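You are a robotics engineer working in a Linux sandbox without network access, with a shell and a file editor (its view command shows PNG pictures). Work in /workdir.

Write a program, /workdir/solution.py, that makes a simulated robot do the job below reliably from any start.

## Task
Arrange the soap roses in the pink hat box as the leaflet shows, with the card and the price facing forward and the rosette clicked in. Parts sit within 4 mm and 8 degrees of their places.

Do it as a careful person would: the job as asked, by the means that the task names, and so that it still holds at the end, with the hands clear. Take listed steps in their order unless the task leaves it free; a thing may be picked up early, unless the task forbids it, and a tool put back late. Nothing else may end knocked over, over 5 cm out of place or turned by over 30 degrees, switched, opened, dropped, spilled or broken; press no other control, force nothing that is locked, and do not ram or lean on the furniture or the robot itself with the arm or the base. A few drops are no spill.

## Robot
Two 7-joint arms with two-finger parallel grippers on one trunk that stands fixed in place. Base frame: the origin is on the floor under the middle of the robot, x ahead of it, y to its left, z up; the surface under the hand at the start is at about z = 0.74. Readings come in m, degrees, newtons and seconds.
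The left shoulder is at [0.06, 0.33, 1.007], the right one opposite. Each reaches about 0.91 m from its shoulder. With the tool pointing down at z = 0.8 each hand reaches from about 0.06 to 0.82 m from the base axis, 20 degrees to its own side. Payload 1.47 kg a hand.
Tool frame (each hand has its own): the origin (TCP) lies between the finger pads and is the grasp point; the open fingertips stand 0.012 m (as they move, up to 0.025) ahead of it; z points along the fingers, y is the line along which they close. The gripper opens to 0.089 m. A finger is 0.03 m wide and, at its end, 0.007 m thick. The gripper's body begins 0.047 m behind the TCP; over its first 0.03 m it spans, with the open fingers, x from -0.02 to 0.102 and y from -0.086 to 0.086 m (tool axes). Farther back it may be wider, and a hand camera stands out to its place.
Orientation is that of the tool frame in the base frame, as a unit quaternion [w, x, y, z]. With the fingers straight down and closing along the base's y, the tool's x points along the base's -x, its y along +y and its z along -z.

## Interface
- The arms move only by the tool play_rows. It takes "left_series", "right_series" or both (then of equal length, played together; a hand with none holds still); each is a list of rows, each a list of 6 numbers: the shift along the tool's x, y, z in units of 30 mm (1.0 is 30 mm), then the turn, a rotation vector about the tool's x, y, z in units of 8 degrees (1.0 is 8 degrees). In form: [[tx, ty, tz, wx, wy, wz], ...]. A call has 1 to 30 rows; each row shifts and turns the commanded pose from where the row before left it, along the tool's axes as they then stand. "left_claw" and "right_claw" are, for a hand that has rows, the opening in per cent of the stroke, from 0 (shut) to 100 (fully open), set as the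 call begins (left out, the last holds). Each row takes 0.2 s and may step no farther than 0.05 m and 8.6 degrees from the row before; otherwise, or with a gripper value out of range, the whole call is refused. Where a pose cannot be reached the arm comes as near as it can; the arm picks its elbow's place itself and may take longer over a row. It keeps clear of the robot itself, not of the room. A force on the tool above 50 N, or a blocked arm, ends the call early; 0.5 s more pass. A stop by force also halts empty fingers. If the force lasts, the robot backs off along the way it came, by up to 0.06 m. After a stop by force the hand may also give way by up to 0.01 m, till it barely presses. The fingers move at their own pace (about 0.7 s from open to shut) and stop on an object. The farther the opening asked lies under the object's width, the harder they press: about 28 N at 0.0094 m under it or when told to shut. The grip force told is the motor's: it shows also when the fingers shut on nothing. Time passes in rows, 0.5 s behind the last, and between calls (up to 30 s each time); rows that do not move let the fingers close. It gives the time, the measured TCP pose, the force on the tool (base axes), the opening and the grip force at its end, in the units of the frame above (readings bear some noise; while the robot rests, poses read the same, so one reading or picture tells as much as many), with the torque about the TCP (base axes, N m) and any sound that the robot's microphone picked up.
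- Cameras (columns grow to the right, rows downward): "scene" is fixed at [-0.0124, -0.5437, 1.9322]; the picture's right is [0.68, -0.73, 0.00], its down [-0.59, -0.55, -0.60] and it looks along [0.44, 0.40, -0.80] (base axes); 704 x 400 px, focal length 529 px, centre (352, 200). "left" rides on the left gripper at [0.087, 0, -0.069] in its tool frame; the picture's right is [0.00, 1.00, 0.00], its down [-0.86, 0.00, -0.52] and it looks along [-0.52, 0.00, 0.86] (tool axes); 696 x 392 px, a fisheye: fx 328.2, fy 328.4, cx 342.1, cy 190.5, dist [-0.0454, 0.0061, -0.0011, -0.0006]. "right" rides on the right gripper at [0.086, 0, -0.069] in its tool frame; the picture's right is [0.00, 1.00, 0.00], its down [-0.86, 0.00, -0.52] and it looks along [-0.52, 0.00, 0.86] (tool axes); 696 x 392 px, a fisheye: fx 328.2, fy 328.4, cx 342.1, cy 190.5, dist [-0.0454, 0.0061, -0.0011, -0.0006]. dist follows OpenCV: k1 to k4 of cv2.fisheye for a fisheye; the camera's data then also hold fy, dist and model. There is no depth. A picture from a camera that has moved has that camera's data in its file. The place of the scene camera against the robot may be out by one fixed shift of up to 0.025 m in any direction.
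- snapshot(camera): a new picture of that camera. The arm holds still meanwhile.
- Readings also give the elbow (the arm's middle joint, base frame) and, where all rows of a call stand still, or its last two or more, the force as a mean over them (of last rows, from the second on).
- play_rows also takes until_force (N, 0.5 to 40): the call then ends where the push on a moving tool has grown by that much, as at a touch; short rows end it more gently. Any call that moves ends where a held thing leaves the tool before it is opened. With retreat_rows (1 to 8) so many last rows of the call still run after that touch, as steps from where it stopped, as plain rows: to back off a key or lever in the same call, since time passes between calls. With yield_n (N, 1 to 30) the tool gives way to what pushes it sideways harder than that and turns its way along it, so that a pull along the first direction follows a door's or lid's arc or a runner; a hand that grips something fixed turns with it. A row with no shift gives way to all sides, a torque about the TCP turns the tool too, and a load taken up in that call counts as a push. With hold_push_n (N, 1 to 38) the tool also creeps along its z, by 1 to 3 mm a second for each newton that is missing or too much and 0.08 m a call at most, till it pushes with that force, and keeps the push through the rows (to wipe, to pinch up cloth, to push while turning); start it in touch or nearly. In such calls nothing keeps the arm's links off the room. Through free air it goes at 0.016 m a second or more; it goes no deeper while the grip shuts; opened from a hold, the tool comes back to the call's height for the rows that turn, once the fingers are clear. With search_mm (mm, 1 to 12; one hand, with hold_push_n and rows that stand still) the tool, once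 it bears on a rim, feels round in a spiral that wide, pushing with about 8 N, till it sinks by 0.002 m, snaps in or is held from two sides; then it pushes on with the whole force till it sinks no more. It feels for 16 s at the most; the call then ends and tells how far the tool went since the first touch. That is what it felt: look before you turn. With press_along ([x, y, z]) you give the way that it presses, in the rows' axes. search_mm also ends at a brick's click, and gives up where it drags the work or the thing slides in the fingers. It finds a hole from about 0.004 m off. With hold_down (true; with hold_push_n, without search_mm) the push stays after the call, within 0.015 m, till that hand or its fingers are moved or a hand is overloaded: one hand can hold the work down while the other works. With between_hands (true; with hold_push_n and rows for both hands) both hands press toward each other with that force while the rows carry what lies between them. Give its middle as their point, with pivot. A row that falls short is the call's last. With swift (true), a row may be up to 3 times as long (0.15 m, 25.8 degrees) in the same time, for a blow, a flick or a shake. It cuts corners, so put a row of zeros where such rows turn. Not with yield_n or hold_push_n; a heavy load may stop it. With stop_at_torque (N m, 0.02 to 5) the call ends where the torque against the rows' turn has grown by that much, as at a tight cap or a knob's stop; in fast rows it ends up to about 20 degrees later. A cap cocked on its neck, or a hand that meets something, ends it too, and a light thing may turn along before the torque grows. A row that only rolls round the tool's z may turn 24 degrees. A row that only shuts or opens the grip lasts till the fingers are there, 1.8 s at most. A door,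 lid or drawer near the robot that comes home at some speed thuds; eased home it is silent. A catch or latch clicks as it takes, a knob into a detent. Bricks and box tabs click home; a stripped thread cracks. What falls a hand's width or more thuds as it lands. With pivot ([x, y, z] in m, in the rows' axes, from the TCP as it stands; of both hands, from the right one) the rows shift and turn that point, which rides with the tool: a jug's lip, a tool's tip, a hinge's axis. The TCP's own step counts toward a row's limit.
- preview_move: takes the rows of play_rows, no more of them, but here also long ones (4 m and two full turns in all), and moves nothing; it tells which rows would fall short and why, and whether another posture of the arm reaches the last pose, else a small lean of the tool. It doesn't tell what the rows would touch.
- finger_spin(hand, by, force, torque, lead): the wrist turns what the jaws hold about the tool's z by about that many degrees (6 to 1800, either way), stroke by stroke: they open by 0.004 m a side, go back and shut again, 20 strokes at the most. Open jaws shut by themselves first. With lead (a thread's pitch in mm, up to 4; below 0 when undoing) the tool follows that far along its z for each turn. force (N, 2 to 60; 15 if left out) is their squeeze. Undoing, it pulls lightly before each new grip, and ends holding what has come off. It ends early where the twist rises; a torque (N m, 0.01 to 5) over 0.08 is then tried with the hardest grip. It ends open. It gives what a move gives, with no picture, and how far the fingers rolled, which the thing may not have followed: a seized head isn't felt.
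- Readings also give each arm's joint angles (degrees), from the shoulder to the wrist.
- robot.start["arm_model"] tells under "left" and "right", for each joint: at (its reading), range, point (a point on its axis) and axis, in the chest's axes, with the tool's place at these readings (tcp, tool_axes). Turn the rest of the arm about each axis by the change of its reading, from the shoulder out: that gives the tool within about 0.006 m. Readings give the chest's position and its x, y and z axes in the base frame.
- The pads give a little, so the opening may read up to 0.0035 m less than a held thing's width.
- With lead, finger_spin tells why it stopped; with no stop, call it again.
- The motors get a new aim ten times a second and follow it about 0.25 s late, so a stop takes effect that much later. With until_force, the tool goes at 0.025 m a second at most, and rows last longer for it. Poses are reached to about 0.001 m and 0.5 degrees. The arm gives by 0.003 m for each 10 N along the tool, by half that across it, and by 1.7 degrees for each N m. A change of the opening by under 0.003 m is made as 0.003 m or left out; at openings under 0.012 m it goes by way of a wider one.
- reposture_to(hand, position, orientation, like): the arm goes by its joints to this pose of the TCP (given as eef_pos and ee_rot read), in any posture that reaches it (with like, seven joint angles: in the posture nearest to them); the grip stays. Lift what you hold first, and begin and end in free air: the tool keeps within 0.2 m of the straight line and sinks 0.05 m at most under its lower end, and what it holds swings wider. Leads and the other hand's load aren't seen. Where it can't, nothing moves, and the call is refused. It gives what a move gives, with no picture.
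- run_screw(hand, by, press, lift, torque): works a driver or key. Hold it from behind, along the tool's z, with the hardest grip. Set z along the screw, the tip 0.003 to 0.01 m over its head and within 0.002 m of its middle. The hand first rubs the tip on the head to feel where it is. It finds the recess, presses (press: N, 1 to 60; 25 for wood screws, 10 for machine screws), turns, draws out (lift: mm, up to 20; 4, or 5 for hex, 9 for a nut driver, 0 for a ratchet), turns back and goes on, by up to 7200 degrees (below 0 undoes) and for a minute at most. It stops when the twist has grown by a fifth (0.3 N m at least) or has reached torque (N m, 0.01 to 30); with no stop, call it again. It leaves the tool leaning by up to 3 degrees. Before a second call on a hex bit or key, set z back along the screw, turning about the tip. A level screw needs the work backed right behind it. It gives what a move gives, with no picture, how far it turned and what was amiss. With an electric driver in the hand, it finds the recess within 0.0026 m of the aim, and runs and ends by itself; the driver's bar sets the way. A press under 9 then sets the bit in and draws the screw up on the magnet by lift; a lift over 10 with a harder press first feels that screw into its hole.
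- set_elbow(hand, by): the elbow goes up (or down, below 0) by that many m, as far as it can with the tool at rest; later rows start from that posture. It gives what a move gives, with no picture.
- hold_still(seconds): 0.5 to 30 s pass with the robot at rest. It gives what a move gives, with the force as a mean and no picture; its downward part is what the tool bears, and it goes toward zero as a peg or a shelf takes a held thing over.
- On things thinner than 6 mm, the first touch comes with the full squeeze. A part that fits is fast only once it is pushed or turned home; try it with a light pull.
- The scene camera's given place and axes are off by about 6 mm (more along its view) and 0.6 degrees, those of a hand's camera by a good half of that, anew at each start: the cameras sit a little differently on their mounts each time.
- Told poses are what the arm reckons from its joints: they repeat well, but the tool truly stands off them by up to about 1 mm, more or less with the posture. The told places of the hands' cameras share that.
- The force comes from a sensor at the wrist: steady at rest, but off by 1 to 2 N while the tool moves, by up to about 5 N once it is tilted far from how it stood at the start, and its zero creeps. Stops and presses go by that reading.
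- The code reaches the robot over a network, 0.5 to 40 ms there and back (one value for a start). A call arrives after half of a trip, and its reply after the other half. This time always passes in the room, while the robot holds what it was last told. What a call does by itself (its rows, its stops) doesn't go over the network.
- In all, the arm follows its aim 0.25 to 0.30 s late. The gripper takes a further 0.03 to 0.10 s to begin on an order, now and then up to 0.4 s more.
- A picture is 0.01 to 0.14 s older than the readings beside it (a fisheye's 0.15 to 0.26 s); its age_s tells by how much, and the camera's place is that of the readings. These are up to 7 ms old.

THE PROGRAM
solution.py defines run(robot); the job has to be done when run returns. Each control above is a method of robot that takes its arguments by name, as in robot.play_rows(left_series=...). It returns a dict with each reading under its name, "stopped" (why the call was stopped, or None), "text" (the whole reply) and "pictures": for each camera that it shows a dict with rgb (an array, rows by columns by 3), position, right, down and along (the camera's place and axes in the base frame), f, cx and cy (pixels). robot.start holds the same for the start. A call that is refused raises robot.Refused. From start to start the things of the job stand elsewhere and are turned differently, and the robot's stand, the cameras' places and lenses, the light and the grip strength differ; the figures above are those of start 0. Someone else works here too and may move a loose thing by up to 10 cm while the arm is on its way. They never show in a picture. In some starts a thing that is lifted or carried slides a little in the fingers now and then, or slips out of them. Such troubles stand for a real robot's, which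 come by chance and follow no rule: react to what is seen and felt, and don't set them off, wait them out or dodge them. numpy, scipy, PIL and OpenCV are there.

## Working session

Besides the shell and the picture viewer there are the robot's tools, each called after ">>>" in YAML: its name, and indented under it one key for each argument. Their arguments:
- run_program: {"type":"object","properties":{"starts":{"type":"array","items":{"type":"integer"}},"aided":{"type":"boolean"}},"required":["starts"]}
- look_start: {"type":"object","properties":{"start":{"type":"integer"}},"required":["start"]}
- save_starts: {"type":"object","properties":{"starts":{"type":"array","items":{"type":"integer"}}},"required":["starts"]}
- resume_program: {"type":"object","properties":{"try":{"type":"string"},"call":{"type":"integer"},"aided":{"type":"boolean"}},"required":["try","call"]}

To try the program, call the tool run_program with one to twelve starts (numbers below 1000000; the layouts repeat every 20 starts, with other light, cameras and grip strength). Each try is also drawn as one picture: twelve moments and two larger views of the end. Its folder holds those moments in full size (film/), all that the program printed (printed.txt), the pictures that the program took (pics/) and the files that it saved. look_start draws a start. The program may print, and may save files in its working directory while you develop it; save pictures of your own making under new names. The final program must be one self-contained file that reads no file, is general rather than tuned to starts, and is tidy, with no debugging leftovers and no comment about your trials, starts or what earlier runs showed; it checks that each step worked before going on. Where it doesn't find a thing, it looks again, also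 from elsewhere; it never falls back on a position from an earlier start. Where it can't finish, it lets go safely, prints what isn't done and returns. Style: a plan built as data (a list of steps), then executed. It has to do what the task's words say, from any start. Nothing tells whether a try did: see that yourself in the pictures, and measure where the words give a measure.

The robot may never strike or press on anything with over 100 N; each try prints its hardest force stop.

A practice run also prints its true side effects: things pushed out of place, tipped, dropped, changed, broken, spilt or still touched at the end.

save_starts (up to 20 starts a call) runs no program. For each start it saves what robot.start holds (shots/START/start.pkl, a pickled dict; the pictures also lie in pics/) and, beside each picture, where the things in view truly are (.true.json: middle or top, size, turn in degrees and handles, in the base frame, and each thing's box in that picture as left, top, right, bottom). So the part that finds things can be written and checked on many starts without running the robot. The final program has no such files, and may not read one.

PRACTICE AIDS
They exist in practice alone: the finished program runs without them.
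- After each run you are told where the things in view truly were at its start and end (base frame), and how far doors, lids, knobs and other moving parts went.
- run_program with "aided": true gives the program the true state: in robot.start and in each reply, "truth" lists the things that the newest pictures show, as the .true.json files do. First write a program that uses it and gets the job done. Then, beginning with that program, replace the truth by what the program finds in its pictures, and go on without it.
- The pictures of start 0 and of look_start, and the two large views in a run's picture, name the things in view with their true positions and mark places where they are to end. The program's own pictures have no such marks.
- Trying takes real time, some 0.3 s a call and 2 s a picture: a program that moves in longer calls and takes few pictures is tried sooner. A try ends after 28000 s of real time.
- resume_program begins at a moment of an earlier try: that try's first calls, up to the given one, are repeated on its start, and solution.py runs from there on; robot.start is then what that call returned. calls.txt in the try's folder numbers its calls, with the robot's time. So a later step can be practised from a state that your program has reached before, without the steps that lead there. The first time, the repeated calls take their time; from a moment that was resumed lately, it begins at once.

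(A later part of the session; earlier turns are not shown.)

```bash
cd /workdir && wc -l src/*.py dev/*.py
```

```text
  163 src/10_geo.py
   33 src/15_const.py
  106 src/17_things.py
  125 src/20_pic.py
   95 src/25_fit.py
  169 src/30_find.py
   72 src/32_loose.py
   45 src/40_scene.py
  245 src/50_arm.py
   77 src/60_grips.py
  327 src/70_job.py
   42 src/90_plan.py
   76 dev/base.py
    8 dev/e1.py
   17 dev/e2.py
   12 dev/e3.py
   46 dev/e4.py
   30 dev/e5.py
   26 dev/e6.py
   30 dev/e7.py
   27 dev/e8.py
   16 dev/e9.py
   42 dev/f1.py
   70 dev/hooks.py
   59 dev/kin.py
 1958 total
```

```bash
cd /workdir && cat src/00* src/10_geo.py src/15_const.py src/17_things.py 2>/dev/null
```

```text
import itertools
from dataclasses import dataclass, field
from functools import cache, cached_property

import cv2
import numpy as np
from scipy import ndimage
from scipy.optimize import least_squares
from scipy.spatial.distance import cdist
from scipy.spatial.transform import Rotation

X, Y, Z = np.eye(3)


# ---------------------------------------------------------------- geometry

def norm(v):
    return np.linalg.norm(v, axis=-1)


def unit(v):
    v = np.asarray(v, float)
    return v / (norm(v)[..., None] + 1e-12)


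def heading(degrees):
    a = np.radians(degrees)
    return np.stack([np.cos(a), np.sin(a), np.zeros_like(a)], -1)


def azimuth(v):
    return np.degrees(np.arctan2(v[..., 1], v[..., 0]))


def wrap(degrees, period=360):
    return (degrees + period / 2) % period - period / 2


def angle(a, b):
    return np.degrees(np.arccos(np.clip((unit(a) * unit(b)).sum(-1), -1, 1)))


def turn(axis, degrees):
    return Rotation.from_rotvec(unit(axis) * np.radians(degrees)).as_matrix()


def axes(z, x):
    """The rotation with this z axis whose x axis is nearest to the given one."""
    z = unit(z)
    x = unit(x - z * (z @ x))
    return np.column_stack([x, np.cross(z, x), z])


def frame(p=(0, 0, 0), R=np.eye(3)):
    T = np.eye(4)
    T[:3, :3], T[:3, 3] = R, p
    return T


def inverse(T):
    return frame(-T[:3, :3].T @ T[:3, 3], T[:3, :3].T)


def carry(T, points):
    """Points given in the frame T (or in each of many frames), in the outer frame."""
    points = np.asarray(points, float)
    if T.ndim == 2:
        return points @ T[:3, :3].T + T[:3, 3]
    return points @ np.swapaxes(T[:, :3, :3], 1, 2) + T[:, None, :3, 3]


def shifted(T, by):
    T = T.copy()
    T[..., :3, 3] += by
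    return T


def nudged(T, x):
    """T shifted by x[:3] and turned by the rotation vector x[3:], both in its own axes."""
    return T @ frame(x[:3], Rotation.from_rotvec(x[3:6]).as_matrix())


def apart(A, B):
    """The angle in degrees between two frames, or between each of many."""
    return np.degrees(np.arccos(np.clip(((A[..., :3, :3] * B[..., :3, :3]).sum((-1, -2)) - 1) / 2, -1, 1)))


def spins(count):
    return np.array([frame(R=turn(Z, 360 * k / count)) for k in range(count)])


def ring(radius, count, z=0.0, first=0.0):
    return radius * heading(first + np.arange(count) * 360 / count) + z * Z


def grid(*ranges):
    return np.array(list(itertools.product(*ranges)), float)


class Kinematics:
    """Forward and inverse kinematics of one arm, for many poses at once."""

    def __init__(self, model, chest):
        self.at = np.radians(model['at'])
        self.low, self.high = np.radians(model['range']).T + np.radians([[8], [-8]])
        self.low[3] = np.radians(24)
        self.points = np.array(model['point']) + chest
        self.axes = unit(model['axis'])
        self.cross = np.array([np.cross(np.eye(3), a) for a in self.axes])
        tool_axes = Rotation.from_matrix(np.array(model['tool_axes']).T).as_matrix()
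        self.tool = frame(np.array(model['tcp']) + chest, tool_axes)
        self.shoulder = self.points[0]

    def forward(self, q):
        """The tool's poses, the joints' axes and a point on each of them."""
        n = len(q)
        T = np.tile(np.eye(4), (n, 1, 1))
        R, t = T[:, :3, :3], T[:, :3, 3]
        directions, points = np.empty((n, 7, 3)), np.empty((n, 7, 3))
        for j, K in enumerate(self.cross):
            directions[:, j], points[:, j] = R @ self.axes[j], R @ self.points[j] + t
            a = (q[:, j] - self.at[j])[:, None, None]
            R = R @ (np.eye(3) + np.sin(a) * K + (1 - np.cos(a)) * (K @ K))
            t = points[:, j] - R @ self.points[j]
        T[:, :3, :3], T[:, :3, 3] = R, t
        return T @ self.tool, directions, points

    def follow(self, poses, q, swing=None, steps=20):
        """Joint angles for the poses, reached from q, and which of them are reached."""
        for step in range(steps):
            T, directions, points = self.forward(q)
            spin = Rotation.from_matrix(poses[:, :3, :3] @ np.swapaxes(T[:, :3, :3], 1, 2))
            error = np.c_[poses[:, :3, 3] - T[:, :3, 3], 0.25 * spin.as_rotvec()]
            J = np.concatenate([np.cross(directions, T[:, None, :3, 3] - points), 0.25 * directions], 2)
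            pull = np.zeros_like(q)
            if swing is not None and step < steps - 10:
                pull[:, 2] = 0.5 * (swing - q[:, 2])
            ease = np.where((q <= self.low) | (q >= self.high), 0.05, 1.0) * [1, 1, 0.5, 1, 1, 1, 1]
            Jw = J * ease[:, :, None]
            rest = error - np.einsum('nji,nj->ni', J, pull)
            move = Jw @ np.linalg.solve(np.swapaxes(J, 1, 2) @ Jw + 2e-5 * np.eye(6), rest[:, :, None])
            move = move[:, :, 0] + pull
            move /= np.maximum(1, np.abs(move).max(1, keepdims=True) / 0.4)
            q = np.clip(q + move, self.low, self.high)
        return q, norm(error) < 0.001

    def solve(self, poses):
        """Joint angles for the poses, with the elbow as high as may be, and which are reached."""
        poses = np.asarray(poses).reshape(-1, 4, 4)
        best, done = np.zeros((len(poses), 7)), np.zeros(len(poses), bool)
        wrist = poses[:, :3, 3] - 0.25 * poses[:, :3, 2] - self.shoulder
        for swing in np.radians([0, 35, -35]):
            todo = np.flatnonzero(~done & (norm(wrist) < 0.76))
            if not len(todo):
                break
            q = np.tile(np.radians([0.0, 10, 0, 95, 0, 85, 0]), (len(todo), 1))
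            q[:, 0] = -np.sign(self.shoulder[1]) * np.radians(azimuth(wrist[todo]))
            T, directions, _ = self.forward(q)
            E = np.swapaxes(T[:, :3, :3], 1, 2) @ poses[todo, :3, :3]
            twist = np.arctan2(E[:, 1, 0] - E[:, 0, 1], E[:, 0, 0] + E[:, 1, 1])
            q[:, 6] = twist * np.sign((directions[:, 6] * T[:, :3, 2]).sum(1))
            best[todo], done[todo] = self.follow(poses[todo], q, swing, 32)
        return best, done
# ---------------------------------------------------------------- the things' measures (m)

TABLE = 0.74

# The box's frame: origin in the middle of the foam's top, x to the box's front, z up.
FOAM = TABLE + 0.070
BOX_RADIUS, RIM = 0.0985, 0.012
OUTER_HOLES = ring(0.0775, 10)
KEY_TOP = 0.010
SOCKET = np.array([0.1048, -0.0397, 0.006])
POCKET = np.array([0.1000, 0.0467, 0.006])

# The riser's frame: origin in the middle of its top, x to one of its holes.
RISER_RADIUS, RISER_HEIGHT, TUBE = 0.0515, 0.028, 0.030
INNER_HOLES = ring(0.036, 5)

STROKE = 0.089
CAMERA = frame([0.0865, 0, -0.069], axes([-0.517, 0, 0.856], Y))


def reach(width):
    """How far the fingertips stand ahead of the TCP at this opening."""
    return np.sqrt(0.055 ** 2 - (width / 2 - 0.009) ** 2) - 0.030


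def finger_blocks(width):
    """Both fingers as blocks in the tool frame, each given by its ranges in x, y and z."""
    pad, tip = width / 2, reach(width)
    one = [[(-0.016, 0.016), (pad, pad + 0.007), (tip - 0.012, tip)],
           [(-0.016, 0.016), (pad, pad + 0.013), (tip - 0.043, tip - 0.012)],
           [(-0.011, 0.011), (pad, pad + 0.027), (tip - 0.058, tip - 0.040)],
           [(-0.009, 0.009), (0.01, max(pad + 0.045, 0.07)), (-0.062, tip - 0.055)]]
    return one + [[x, (-y[1], -y[0]), z] for x, y, z in one]
# ---------------------------------------------------------------- the things' shapes
# A loose thing's z axis points to the end that goes into its place, its x axis out of its face.

def lathe(*profile):
    """The corners of a convex body round the z axis, from its radii and their heights."""
    return np.concatenate([ring(radius, 12, z) for radius, z in profile])


@dataclass
class Coat:
    """Convex bodies of one colour. Pixels of the hiding colours tell nothing about them."""
    colour: str
    bodies: list
    weight: float = 1.0
    hiding: tuple = ()


@dataclass
class Solid:
    """A block with these half sizes; with two of them, a cylinder's radius and half height."""
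    pose: np.ndarray
    half: tuple

    def distance(self, points):
        p = np.abs((points - self.pose[:3, 3]) @ self.pose[:3, :3])
        if len(self.half) == 2:
            p = np.stack([np.hypot(p[..., 0], p[..., 1]), p[..., 2]], -1)
        p = p - self.half
        return norm(np.maximum(p, 0)) + np.minimum(p.max(-1), 0)

    def balls(self, pose):
        """Spheres that fill it, in the frame in which its thing has this pose."""
        half = np.r_[self.half[0], self.half][-3:]
        radius = max(half.min(), 0.005)
        filling = balls(radius, *[np.linspace(-1, 1, int(np.ceil(h / radius))) * max(h - radius, 0) for h in half])
        return carry_balls(pose @ self.pose, filling)


def rod(radius, low, high):
    return Solid(frame((low + high) / 2 * Z), (radius, (high - low) / 2))


def block(*ranges):
    return Solid(frame(np.mean(ranges, 1)), tuple(np.ptp(ranges, axis=1) / 2))


def balls(radius, *ranges):
    """Spheres on a grid, each a row of x, y, z and radius."""
    return grid(*ranges, [radius])


def carry_balls(T, spheres):
    return np.c_[carry(T, spheres[:, :3]), spheres[:, 3]]


STEM = [lathe((0.0026, 0.0), (0.0026, 0.0395), (0.0012, 0.041)), lathe((0.0026, 0.002), (0.0075, -0.008))]
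HEAD = [lathe((0.008, -0.008), (0.0165, -0.014), (0.0195, -0.023), (0.0185, -0.034), (0.013, -0.040))]
POST = [grid([-0.003, 0.015], [-0.005, 0.005], [-0.005, 0.006]), lathe((0.003, 0.006), (0.003, 0.023), (0.0014, 0.025))]
SATIN = [lathe((0.015, 0.015), (0.023, 0.021), (0.023, 0.027), (0.013, 0.033))[:, ::-1]]
CARD = [grid([-0.001, 0.001], [-0.028, 0.028], [-0.019, 0.019])]
STICK = [lathe((0.002, 0.019), (0.002, 0.093))]
PRICE = [grid([-0.0008, 0.0008], [-0.021, 0.021], [-0.014, 0.014])]
TAB = [grid([-0.0008, 0.0008], [-0.015, 0.015], [0.014, 0.05])]

SOLIDS = {
    'box': [rod(BOX_RADIUS + 0.002, TABLE - FOAM, RIM), block((0.095, 0.114), (-0.05, -0.03), (-0.022, 0.006)),
            block((0.088, 0.106), (0.027, 0.066), (-0.022, 0.006))],
    'riser': [rod(RISER_RADIUS, -RISER_HEIGHT, 0), rod(0.008, 0, TUBE)],
    'rose': [rod(0.02, -0.039, -0.008), rod(0.003, -0.008, 0.041)],
    'rosette': [Solid(frame(0.024 * X, axes(X, Z)), (0.024, 0.009)), block((-0.003, 0.015), (-0.005, 0.005), (-0.005, 0.025))],
    'price': [block((-0.001, 0.001), (-0.021, 0.021), (-0.014, 0.05))],
    'card': [block((-0.001, 0.001), (-0.028, 0.028), (-0.019, 0.019)), rod(0.002, 0.019, 0.093)],
}


@dataclass(eq=False)
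class Thing:
    kind: str
    pose: np.ndarray
    colour: str = ''
    score: float = 0.0
    place: object = None
    failures: int = 0

    @property
    def at(self):
        return self.pose[:3, 3]

    @property
    def upright(self):
        return self.kind == 'riser' or self.pose[2, 2] < -0.8

    @property
    def name(self):
        return f'{self.colour} {self.kind}'.strip()

    @property
    def solids(self):
        return [Solid(self.pose @ solid.pose, solid.half) for solid in SOLIDS[self.kind]]

    @property
    def coats(self):
        return {'rose': [Coat('stem', STEM, 1.0, (self.colour,)), Coat(self.colour, HEAD, 0.25, ('stem',))],
                'rosette': [Coat('post', POST), Coat('satin', POST + SATIN, 0.3)],
                'price': [Coat('paper', PRICE)],
                'card': [Coat('paper', CARD)]}[self.kind]
```

```bash
cd /workdir && cat src/20_pic.py src/25_fit.py src/30_find.py
```

```text
# ---------------------------------------------------------------- pictures

def ramp(x, low, high):
    """0 at low, 1 at high, straight in between."""
    return np.clip((x - low) / (high - low), 0, 1)


def band(x, low, high, soft):
    return ramp(x, low - soft, low + soft) * ramp(x, high + soft, high - soft)


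# Each takes a pixel's brightness, red and blue (logarithms, the wood's being 0) and gives 0 to 1.
COLOURS = {
    'wood': lambda l, r, b: band(r + 0.5 * b + 0.08 * l, -0.06, 0.15, 0.02) * band(b, -0.3, 0.15, 0.02) * ramp(l, -1.7, -1.4),
    'green': lambda l, r, b: ramp(-r - 0.5 * np.maximum(b, 0), 0.12, 0.42) * ramp(b, 0.3, 0.2),
    'stem': lambda l, r, b: ramp(-r, 0.12, 0.42) * ramp(-b, 0.01, 0.11),
    'foam': lambda l, r, b: ramp(-r, 0.3, 0.45) * band(b, -0.1, 0.2, 0.04),
    'cream': lambda l, r, b: ramp(0.4 * b - r - 0.11 * l, 0.1, 0.16) * band(r, -0.33, 0.04, 0.03) * band(b, -0.1, 0.4, 0.04),
    'pink': lambda l, r, b: ramp(b, 0.2, 0.45) * ramp(r, 0.1, 0.3) * ramp(r - b, 0.45, 0.2),
    'red': lambda l, r, b: ramp(r, 0.35, 0.7) * ramp(r - b, 0.2, 0.45) * ramp(b, 0.0, 0.15),
    'satin': lambda l, r, b: ramp(b, 0.15, 0.4) * ramp(r + b, 0.35, 0.75),
    'paper': lambda l, r, b: ramp(b, 0.08, 0.2) * ramp(r - b, 0.5, 0.3) * ramp(l, -1.3, -1.0),
    'dark': lambda l, r, b: ramp(l, -0.95, -1.25) * ramp(r + 0.11 * l, 0, -0.06),
    'box': lambda l, r, b: band(r, -0.07, 0.3, 0.05) * band(b, 0.2, 0.48, 0.05),
}


class Camera:
    """What is learnt about a hand's camera: how it sits on its mount and how it shows the wood."""

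    def __init__(self):
        self.offset = np.eye(4)
        self.wood = None


class Picture:
    """A fisheye picture with its place, and maps of how well each pixel fits the job's colours."""

    def __init__(self, data, camera, opening):
        self.rgb, self.camera, self.opening = data['rgb'], camera, opening
        self.maps = {}
        told = np.column_stack([data['right'], data['down'], data['along']])
        self.told = frame(data['position'], Rotation.from_matrix(told).as_matrix())
        self.focal, self.centre = np.array([data['f'], data['fy']]), np.array([data['cx'], data['cy']])
        self.lens = np.r_[data['dist'][::-1], 1]
        self.size = np.array(self.rgb.shape[1::-1])

    @property
    def pose(self):
        return self.told @ self.camera.offset

    @property
    def eye(self):
        return self.pose[:3, 3]

    def project(self, points, pose=None):
        pose = self.pose if pose is None else pose
        v = (points - pose[:3, 3]) @ pose[:3, :3]
        r = np.hypot(v[..., 0], v[..., 1]) + 1e-12
        theta = np.minimum(np.arctan2(r, v[..., 2]), 1.6)
        return v[..., :2] * (theta * np.polyval(self.lens, theta ** 2) / r)[..., None] * self.focal + self.centre

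    def rays(self, pixels):
        xy = (np.asarray(pixels, float) - self.centre) / self.focal
        r = theta = norm(xy) + 1e-12
        for _ in range(6):
            theta = r / np.polyval(self.lens, np.minimum(theta, 1.6) ** 2)
        v = np.concatenate([xy * (np.sin(theta) / r)[..., None], np.cos(theta)[..., None]], -1)
        return v @ self.pose[:3, :3].T

    def on_level(self, pixels, z):
        rays = self.rays(pixels)
        return self.eye + rays * ((z - self.eye[2]) / np.minimum(rays[..., 2], -1e-3))[..., None]

    def read(self, image, points):
        """The image's values where the points show; 0 outside of it."""
        pixels = self.project(points).astype(np.float32).reshape(-1, 2)
        count = len(pixels)
        if not count:
            return np.zeros(points.shape[:-1] + image.shape[2:])
        pixels = np.resize(pixels, (-(-count // 500), 500, 2))
        values = cv2.remap(image, pixels, None, cv2.INTER_LINEAR)
        return values.reshape(-1, *image.shape[2:])[:count].reshape(*points.shape[:-1], *image.shape[2:])

    @cached_property
    def raw_tones(self):
        """Per pixel the logarithms of brightness, red over green and blue over green."""
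        r, g, b = np.log(cv2.GaussianBlur(self.rgb.astype(np.float32), (0, 0), 0.8) + 6).transpose(2, 0, 1)
        return np.dstack([np.maximum(np.maximum(r, g), b), r - g, b - g])

    @cached_property
    def tones(self):
        return self.raw_tones - self.camera.wood

    @cached_property
    def seen(self):
        """1 where the pixel shows the room, 0 at the own fingers and the picture's edges."""
        seen = np.zeros(self.rgb.shape[:2], np.float32)
        cv2.circle(seen, tuple(self.centre.astype(int).tolist()), 325, 1.0, -1)
        seen[:3], seen[-32:] = 0, 0
        for block in finger_blocks(self.opening):
            corners = self.project(grid(*block), CAMERA @ self.camera.offset)
            cv2.fillConvexPoly(seen, cv2.convexHull(corners.astype(np.int32)), 0.0)
        return cv2.erode(seen, np.ones((11, 11)))

    @cached_property
    def bare(self):
        """1 where nothing but wood shows."""
        return cv2.GaussianBlur(self.map('wood'), (0, 0), 1.2)

    def map(self, colour):
        if colour not in self.maps:
            self.maps[colour] = (COLOURS[colour](*self.tones.transpose(2, 0, 1)) * self.seen).astype(np.float32)
        return self.maps[colour]


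def learn_wood(camera, pictures):
    """Takes the commonest colour on the table as the camera's reference."""
    table = grid(np.arange(0.25, 0.75, 0.01), np.arange(-0.45, 0.55, 0.01), [TABLE])
    tones = np.concatenate([p.read(p.raw_tones, table) for p in pictures])
    tones = tones[tones[:, 0] > np.log(60)]
    wood = np.median(tones, 0)
    for _ in range(4):
        wood = np.median(tones[norm(tones[:, 1:] - wood[1:]) < 0.12], 0)
    camera.wood = wood.astype(np.float32)
# ---------------------------------------------------------------- fitting shapes to pictures

class Patch:
    """The part of a picture around a point, as a pinhole camera aimed at that point would show it."""

    def __init__(self, picture, centre, half, coats, step):
        self.picture, self.step, self.middle = picture, step, round(half / step)
        self.depth = norm(centre - picture.eye)
        view = frame(picture.eye, axes(centre - picture.eye, picture.pose[:3, 0]))
        self.view = inverse(view)
        self.points = carry(view, level_grid(self.depth * Z, half, step).swapaxes(0, 1))
        self.shown = [self.shade(coat.colour) for coat in coats]
        self.other = [(1 - shown) * (1 - np.max([self.shade(c) for c in ('dark', *coat.hiding)], 0)) * self.read(picture.seen)
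                      for coat, shown in zip(coats, self.shown)]
        self.gain = [shown - other for shown, other in zip(self.shown, self.other)]

    def read(self, image):
        return self.picture.read(image, self.points)

    def shade(self, colour):
        if colour != 'post':
            return self.read(self.picture.map(colour))
        satin, depth = self.shade('satin'), self.read(self.picture.tones)[..., 1:].sum(-1)
        usual = np.percentile(depth[satin > 0.9], 60) if (satin > 0.9).any() else 0
        return satin * ramp(depth, 0.93 * usual, 0.8 * usual).astype(np.float32)

    def project(self, poses, points):
        v = carry(self.view @ poses, points)
        return v[..., :2] / np.maximum(v[..., 2:], 0.01) * self.depth / self.step + self.middle

    def cover(self, image, poses, bodies):
        """For each pose the image's sum (mm^2) over what the bodies cover."""
        corners = [self.project(poses, body) for body in bodies]
        every = np.concatenate(corners, 1)
        low = np.clip(every.min(1) - 1, 0, len(image) - 1).astype(int)
        high = np.clip(every.max(1) + 2, low + 1, len(image)).astype(int)
        corners = [np.round((c - low[:, None]) * 16).astype(np.int32) for c in corners]
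        sums = np.zeros(len(poses))
        for k, ((left, top), (right, bottom)) in enumerate(zip(low, high)):
            mask = np.zeros((bottom - top, right - left), np.uint8)
            for c in corners:
                cv2.fillConvexPoly(mask, cv2.convexHull(c[k]), 1, shift=4)
            sums[k] = cv2.mean(image[top:bottom, left:right], mask)[0] * cv2.countNonZero(mask)
        return sums * (1000 * self.step) ** 2


def search(score, count, rounds, size=40):
    """The point near the origin with the highest score, by random trials that narrow down."""
    random = np.random.default_rng(0)
    weights = np.log(size // 4 + 0.5) - np.log(np.arange(1, size // 4 + 1))
    weights /= weights.sum()
    mean, covariance = np.zeros(count), np.eye(count)
    for _ in range(rounds):
        steps = random.standard_normal((size // 2, count)) @ np.linalg.cholesky(covariance).T
        steps = np.r_[steps, -steps]
        best = steps[np.argsort(-score(mean + steps))[:len(weights)]]
        mean = mean + weights @ best
        covariance = 0.5 * covariance + 0.5 * (best.T * weights) @ best + 1e-8 * np.eye(count)
    return mean


def nudges(x):
    T = np.tile(np.eye(4), (len(x), 1, 1))
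    T[:, :3, :3], T[:, :3, 3] = Rotation.from_rotvec(x[:, 3:]).as_matrix(), x[:, :3]
    return T


class Sight:
    """A shape and the parts of some pictures where it is expected."""

    def __init__(self, coats, pictures, pose, margin=0.02, step=0.0005):
        self.coats = coats
        corners = np.concatenate([body for coat in coats for body in coat.bodies])
        middle = (corners.min(0) + corners.max(0)) / 2
        half = norm(corners - middle).max() + margin
        self.patches = [Patch(picture, carry(pose, middle), half, coats, step) for picture in pictures]

    def sums(self, layer, poses):
        return np.array([[patch.cover(image, poses, coat.bodies) for coat, image in zip(self.coats, getattr(patch, layer))]
                         for patch in self.patches])

    def score(self, poses):
        return np.array([coat.weight for coat in self.coats]) @ self.sums('gain', poses).sum(0)

    def fit(self, pose, slack, about=None, rounds=22):
        """The best pose near the given one; slack tells how far it may be off along and about the axes of a frame."""
        about = pose if about is None else about
        free, inner = np.diag(slack)[np.flatnonzero(slack)], inverse(about) @ pose
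        x = search(lambda x: self.score(about @ nudges(x @ free) @ inner) - 2 * (x ** 2).sum(1), len(free), rounds)
        return nudged(about, x @ free) @ inner

    def match(self, pose):
        """For each picture and coat, the share of its area in sight that has the right colour."""
        shown, other = self.sums('shown', pose[None])[..., 0], self.sums('other', pose[None])[..., 0]
        return (shown + 2) / (shown + other + 4)
# ---------------------------------------------------------------- finding things

def level_grid(centre, half, step):
    offsets = np.arange(-round(half / step), round(half / step) + 1) * step
    return centre + offsets[:, None, None] * X + offsets[None, :, None] * Y


def table_grid(z, step):
    x, y = np.arange(0.17, 0.95, step), np.arange(-0.62, 0.62, step)
    return x[:, None, None] * X + y[None, :, None] * Y + z * Z


def disc(radius, hollow=-1.0):
    """A round mask; its measures are in cells."""
    n = int(np.ceil(radius))
    r = np.hypot(*np.mgrid[-n:n + 1, -n:n + 1])
    return ((r <= radius) & (r > hollow)).astype(np.uint8)


def spread(image, mask):
    return cv2.filter2D(image.astype(np.float32), -1, mask / mask.sum())


def peaks(score, least, gap):
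    """The cells where the score is highest within so many cells, best first."""
    cells = np.argwhere((score >= cv2.dilate(score, disc(gap))) & (score > least))
    kept = []
    for cell in sorted(cells.tolist(), key=lambda c: -score[c[0], c[1]]):
        if all(np.hypot(cell[0] - k[0], cell[1] - k[1]) > gap for k in kept):
            kept.append(tuple(cell))
    return kept


def vote(pictures, colour, points):
    """How well the points have this colour in the pictures that show them, near and steep views first."""
    total, weights = 0.0, 1e-3
    for picture in pictures:
        sight = picture.eye - points
        weight = (np.maximum(sight[..., 2], 0) * 0.3 / (sight ** 2).sum(-1)) ** 2
        total = total + weight * picture.read(picture.map(colour), points)
        weights = weights + weight * picture.read(picture.seen, points)
    return total / weights


def find_holes(picture, centre, half):
    """The pixels of the middles of the holes in the foam on the level of centre."""
    step = 0.0005
    points = level_grid(centre, half, step)
    light = picture.read(picture.tones, points)[..., 0].copy()
    green = picture.read(picture.map('green'), points)
    around = cv2.morphologyEx(light, cv2.MORPH_CLOSE, disc(0.007 / step))
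    around = np.minimum(around, spread(light * green, disc(16, 12)) / (spread(green, disc(16, 12)) + 1e-3) + 0.08)
    count, labels, stats, middles = cv2.connectedComponentsWithStats((light < around - 0.24).astype(np.uint8))
    rim = spread(green, disc(0.0062 / step, 0.0045 / step))
    found = []
    for (_, _, w, h, area), (j, i) in zip(stats[1:], middles[1:]):
        if 130 < area < 360 and area > 0.62 * w * h and max(w, h) < 1.35 * min(w, h) and rim[round(i), round(j)] > 0.8:
            found.append(points[0, 0] + step * (i * X + j * Y))
    return picture.project(np.reshape(found, (-1, 3)))


def pair_holes(picture, pixels, holes, within):
    """Which of the holes show at which of the pixels."""
    if not len(pixels):
        return np.zeros(0, int), pixels
    gaps = norm(np.cross(picture.rays(pixels)[None], (holes - picture.eye)[:, None]))
    near = gaps.min(1) < within
    return np.flatnonzero(near), pixels[gaps.argmin(1)[near]]


def ring_of_holes(spots, holes, pose, within):
    """The level pose near the given one that lays most of the holes on the spots, turned as little as may be."""
    radius, pitch = norm(holes[0]), 360 / len(holes)
    best, most = None, 0
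    for a, b in itertools.permutations(spots[:24], 2):
        half = norm(b - a) / 2
        if 0.25 * radius < half < 0.97 * radius:
            centre = (a + b) / 2 + np.cross(Z, unit(b - a)) * np.sqrt(radius ** 2 - half ** 2)
            swing = wrap(azimuth(a - centre) - azimuth(pose[:3, 0]), pitch)
            trial = frame(centre, turn(Z, azimuth(pose[:3, 0]) + swing))
            hits = ramp(norm(carry(trial, holes)[:, None] - spots[None]).min(1), 0.006, 0.002).sum()
            if hits > most and norm(centre - pose[:3, 3]) < within:
                best, most = trial, hits
    return best, most


def fit_holes(sightings, holes, pose, slack):
    """Refines a pose by the holes' pixels in each picture; slack tells how far it may give in each way."""
    pairs = []
    for within in (0.008, 0.003):
        pairs = [(p, *pair_holes(p, pixels, carry(pose, holes), within)) for p, pixels in sightings]

        def misfit(x):
            placed = carry(nudged(pose, x * slack), holes)
            return np.concatenate([(p.project(placed[k]) - pixels).ravel() for p, k, pixels in pairs] + [0.4 * x])

        pose = nudged(pose, least_squares(misfit, np.zeros(6), loss='soft_l1').x * slack)
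    return pose, sum(len(k) for _, k, _ in pairs)


def fit_ring(pictures, holes, pose, slack, within=0.03):
    """The pose of a ring of holes near the given pose and the number of sightings that bear it out."""
    sightings = [(p, find_holes(p, pose[:3, 3], norm(holes[0]) + within + 0.01)) for p in pictures]
    trials = [ring_of_holes(p.on_level(pixels, pose[2, 3]), holes, pose, within) for p, pixels in sightings]
    best, most = max(trials, key=lambda trial: trial[1])
    return fit_holes(sightings, holes, best, slack) if most > 2.5 else (pose, 0)


def nearest_views(pictures, point, count):
    shown = [p for p in pictures if p.read(p.seen, point + ring(0.02, 6)).mean() > 0.8]
    return sorted(shown, key=lambda p: norm(p.eye - point))[:count]


def box_front(pictures, box):
    """Of the ten ways to lay the ring of holes, the one with the price's pocket and the socket in place."""
    pocket = POCKET + grid([-0.003, 0.003], [-0.01, 0, 0.01, 0.016], [0])
    scores, trials = [], [box @ frame(R=turn(Z, 36 * k)) for k in range(10)]
    for trial in trials:
        socket = carry(trial, SOCKET + np.r_[[0 * Z], ring(0.0065, 6)])
        dips = [np.median(light[1:]) - light[0] for p in pictures if p.read(p.seen, socket).min() > 0.9
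                for light in [p.read(p.tones, socket)[:, 0]]]
        scores.append(vote(pictures, 'box', carry(trial, pocket)).mean() + np.mean(np.clip(dips or [0], 0, 0.7)))
    return trials[int(np.argmax(scores))]


def find_box(pictures):
    points = table_grid(FOAM, 0.006)
    foam = vote(pictures, 'foam', points)
    score = spread(foam, disc(15, 10)) - spread(foam, disc(22, 18))
    for cell in peaks(score, 0.2, 15)[:3]:
        views = nearest_views(pictures, points[cell], 4)
        if views:
            box, count = fit_ring(views, OUTER_HOLES, frame(points[cell]), [0.02, 0.02, 0.001, 0, 0, 0.3], 0.04)
            if count >= 6:
                return box_front(views, box)
    return None


def find_riser(pictures, box):
    points = table_grid(TABLE + RISER_HEIGHT + 0.004, 0.004)
    foam = vote(pictures, 'foam', points)
    score = spread(foam, disc(12, 4)) - spread(foam, disc(18, 15))
    score[norm((points - box[:3, 3])[..., :2]) < BOX_RADIUS + 0.03] = 0
    for cell in peaks(score, 0.3, 12)[:3]:
        views = nearest_views(pictures, points[cell], 4)
        if views:
            riser, count = fit_ring(views, INNER_HOLES, frame(points[cell]), [0.02, 0.02, 0.01, 0.05, 0.05, 0.3])
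            if count >= 4:
                return riser
    return None


def calibrate(camera, pictures, box):
    """Learns how a camera sits on its mount from the box's holes; gives the misfit that is left, in pixels."""
    sightings = [(p, find_holes(p, box[:3, 3], 0.1)) for p in pictures]
    slack = np.r_[0.02, 0.02, 0.001, 0, 0, 0.2, [0.004] * 3, [0.007] * 3]
    x = np.zeros(12)
    for within in (0.015, 0.004):
        holes = carry(nudged(box, x * slack), OUTER_HOLES)
        pairs = [(p, *pair_holes(p, pixels, holes, within)) for p, pixels in sightings]

        def misfit(x):
            placed, offset = carry(nudged(box, x * slack), OUTER_HOLES), nudged(np.eye(4), (x * slack)[6:])
            return np.concatenate([(p.project(placed[k], p.told @ offset) - pixels).ravel()
                                   for p, k, pixels in pairs] + [x])

        x = least_squares(misfit, x, loss='soft_l1').x
        camera.offset = nudged(np.eye(4), (x * slack)[6:])
    return np.std(misfit(x)[:-12]) if sum(len(k) >= 5 for _, k, _ in pairs) >= 4 else np.inf
```

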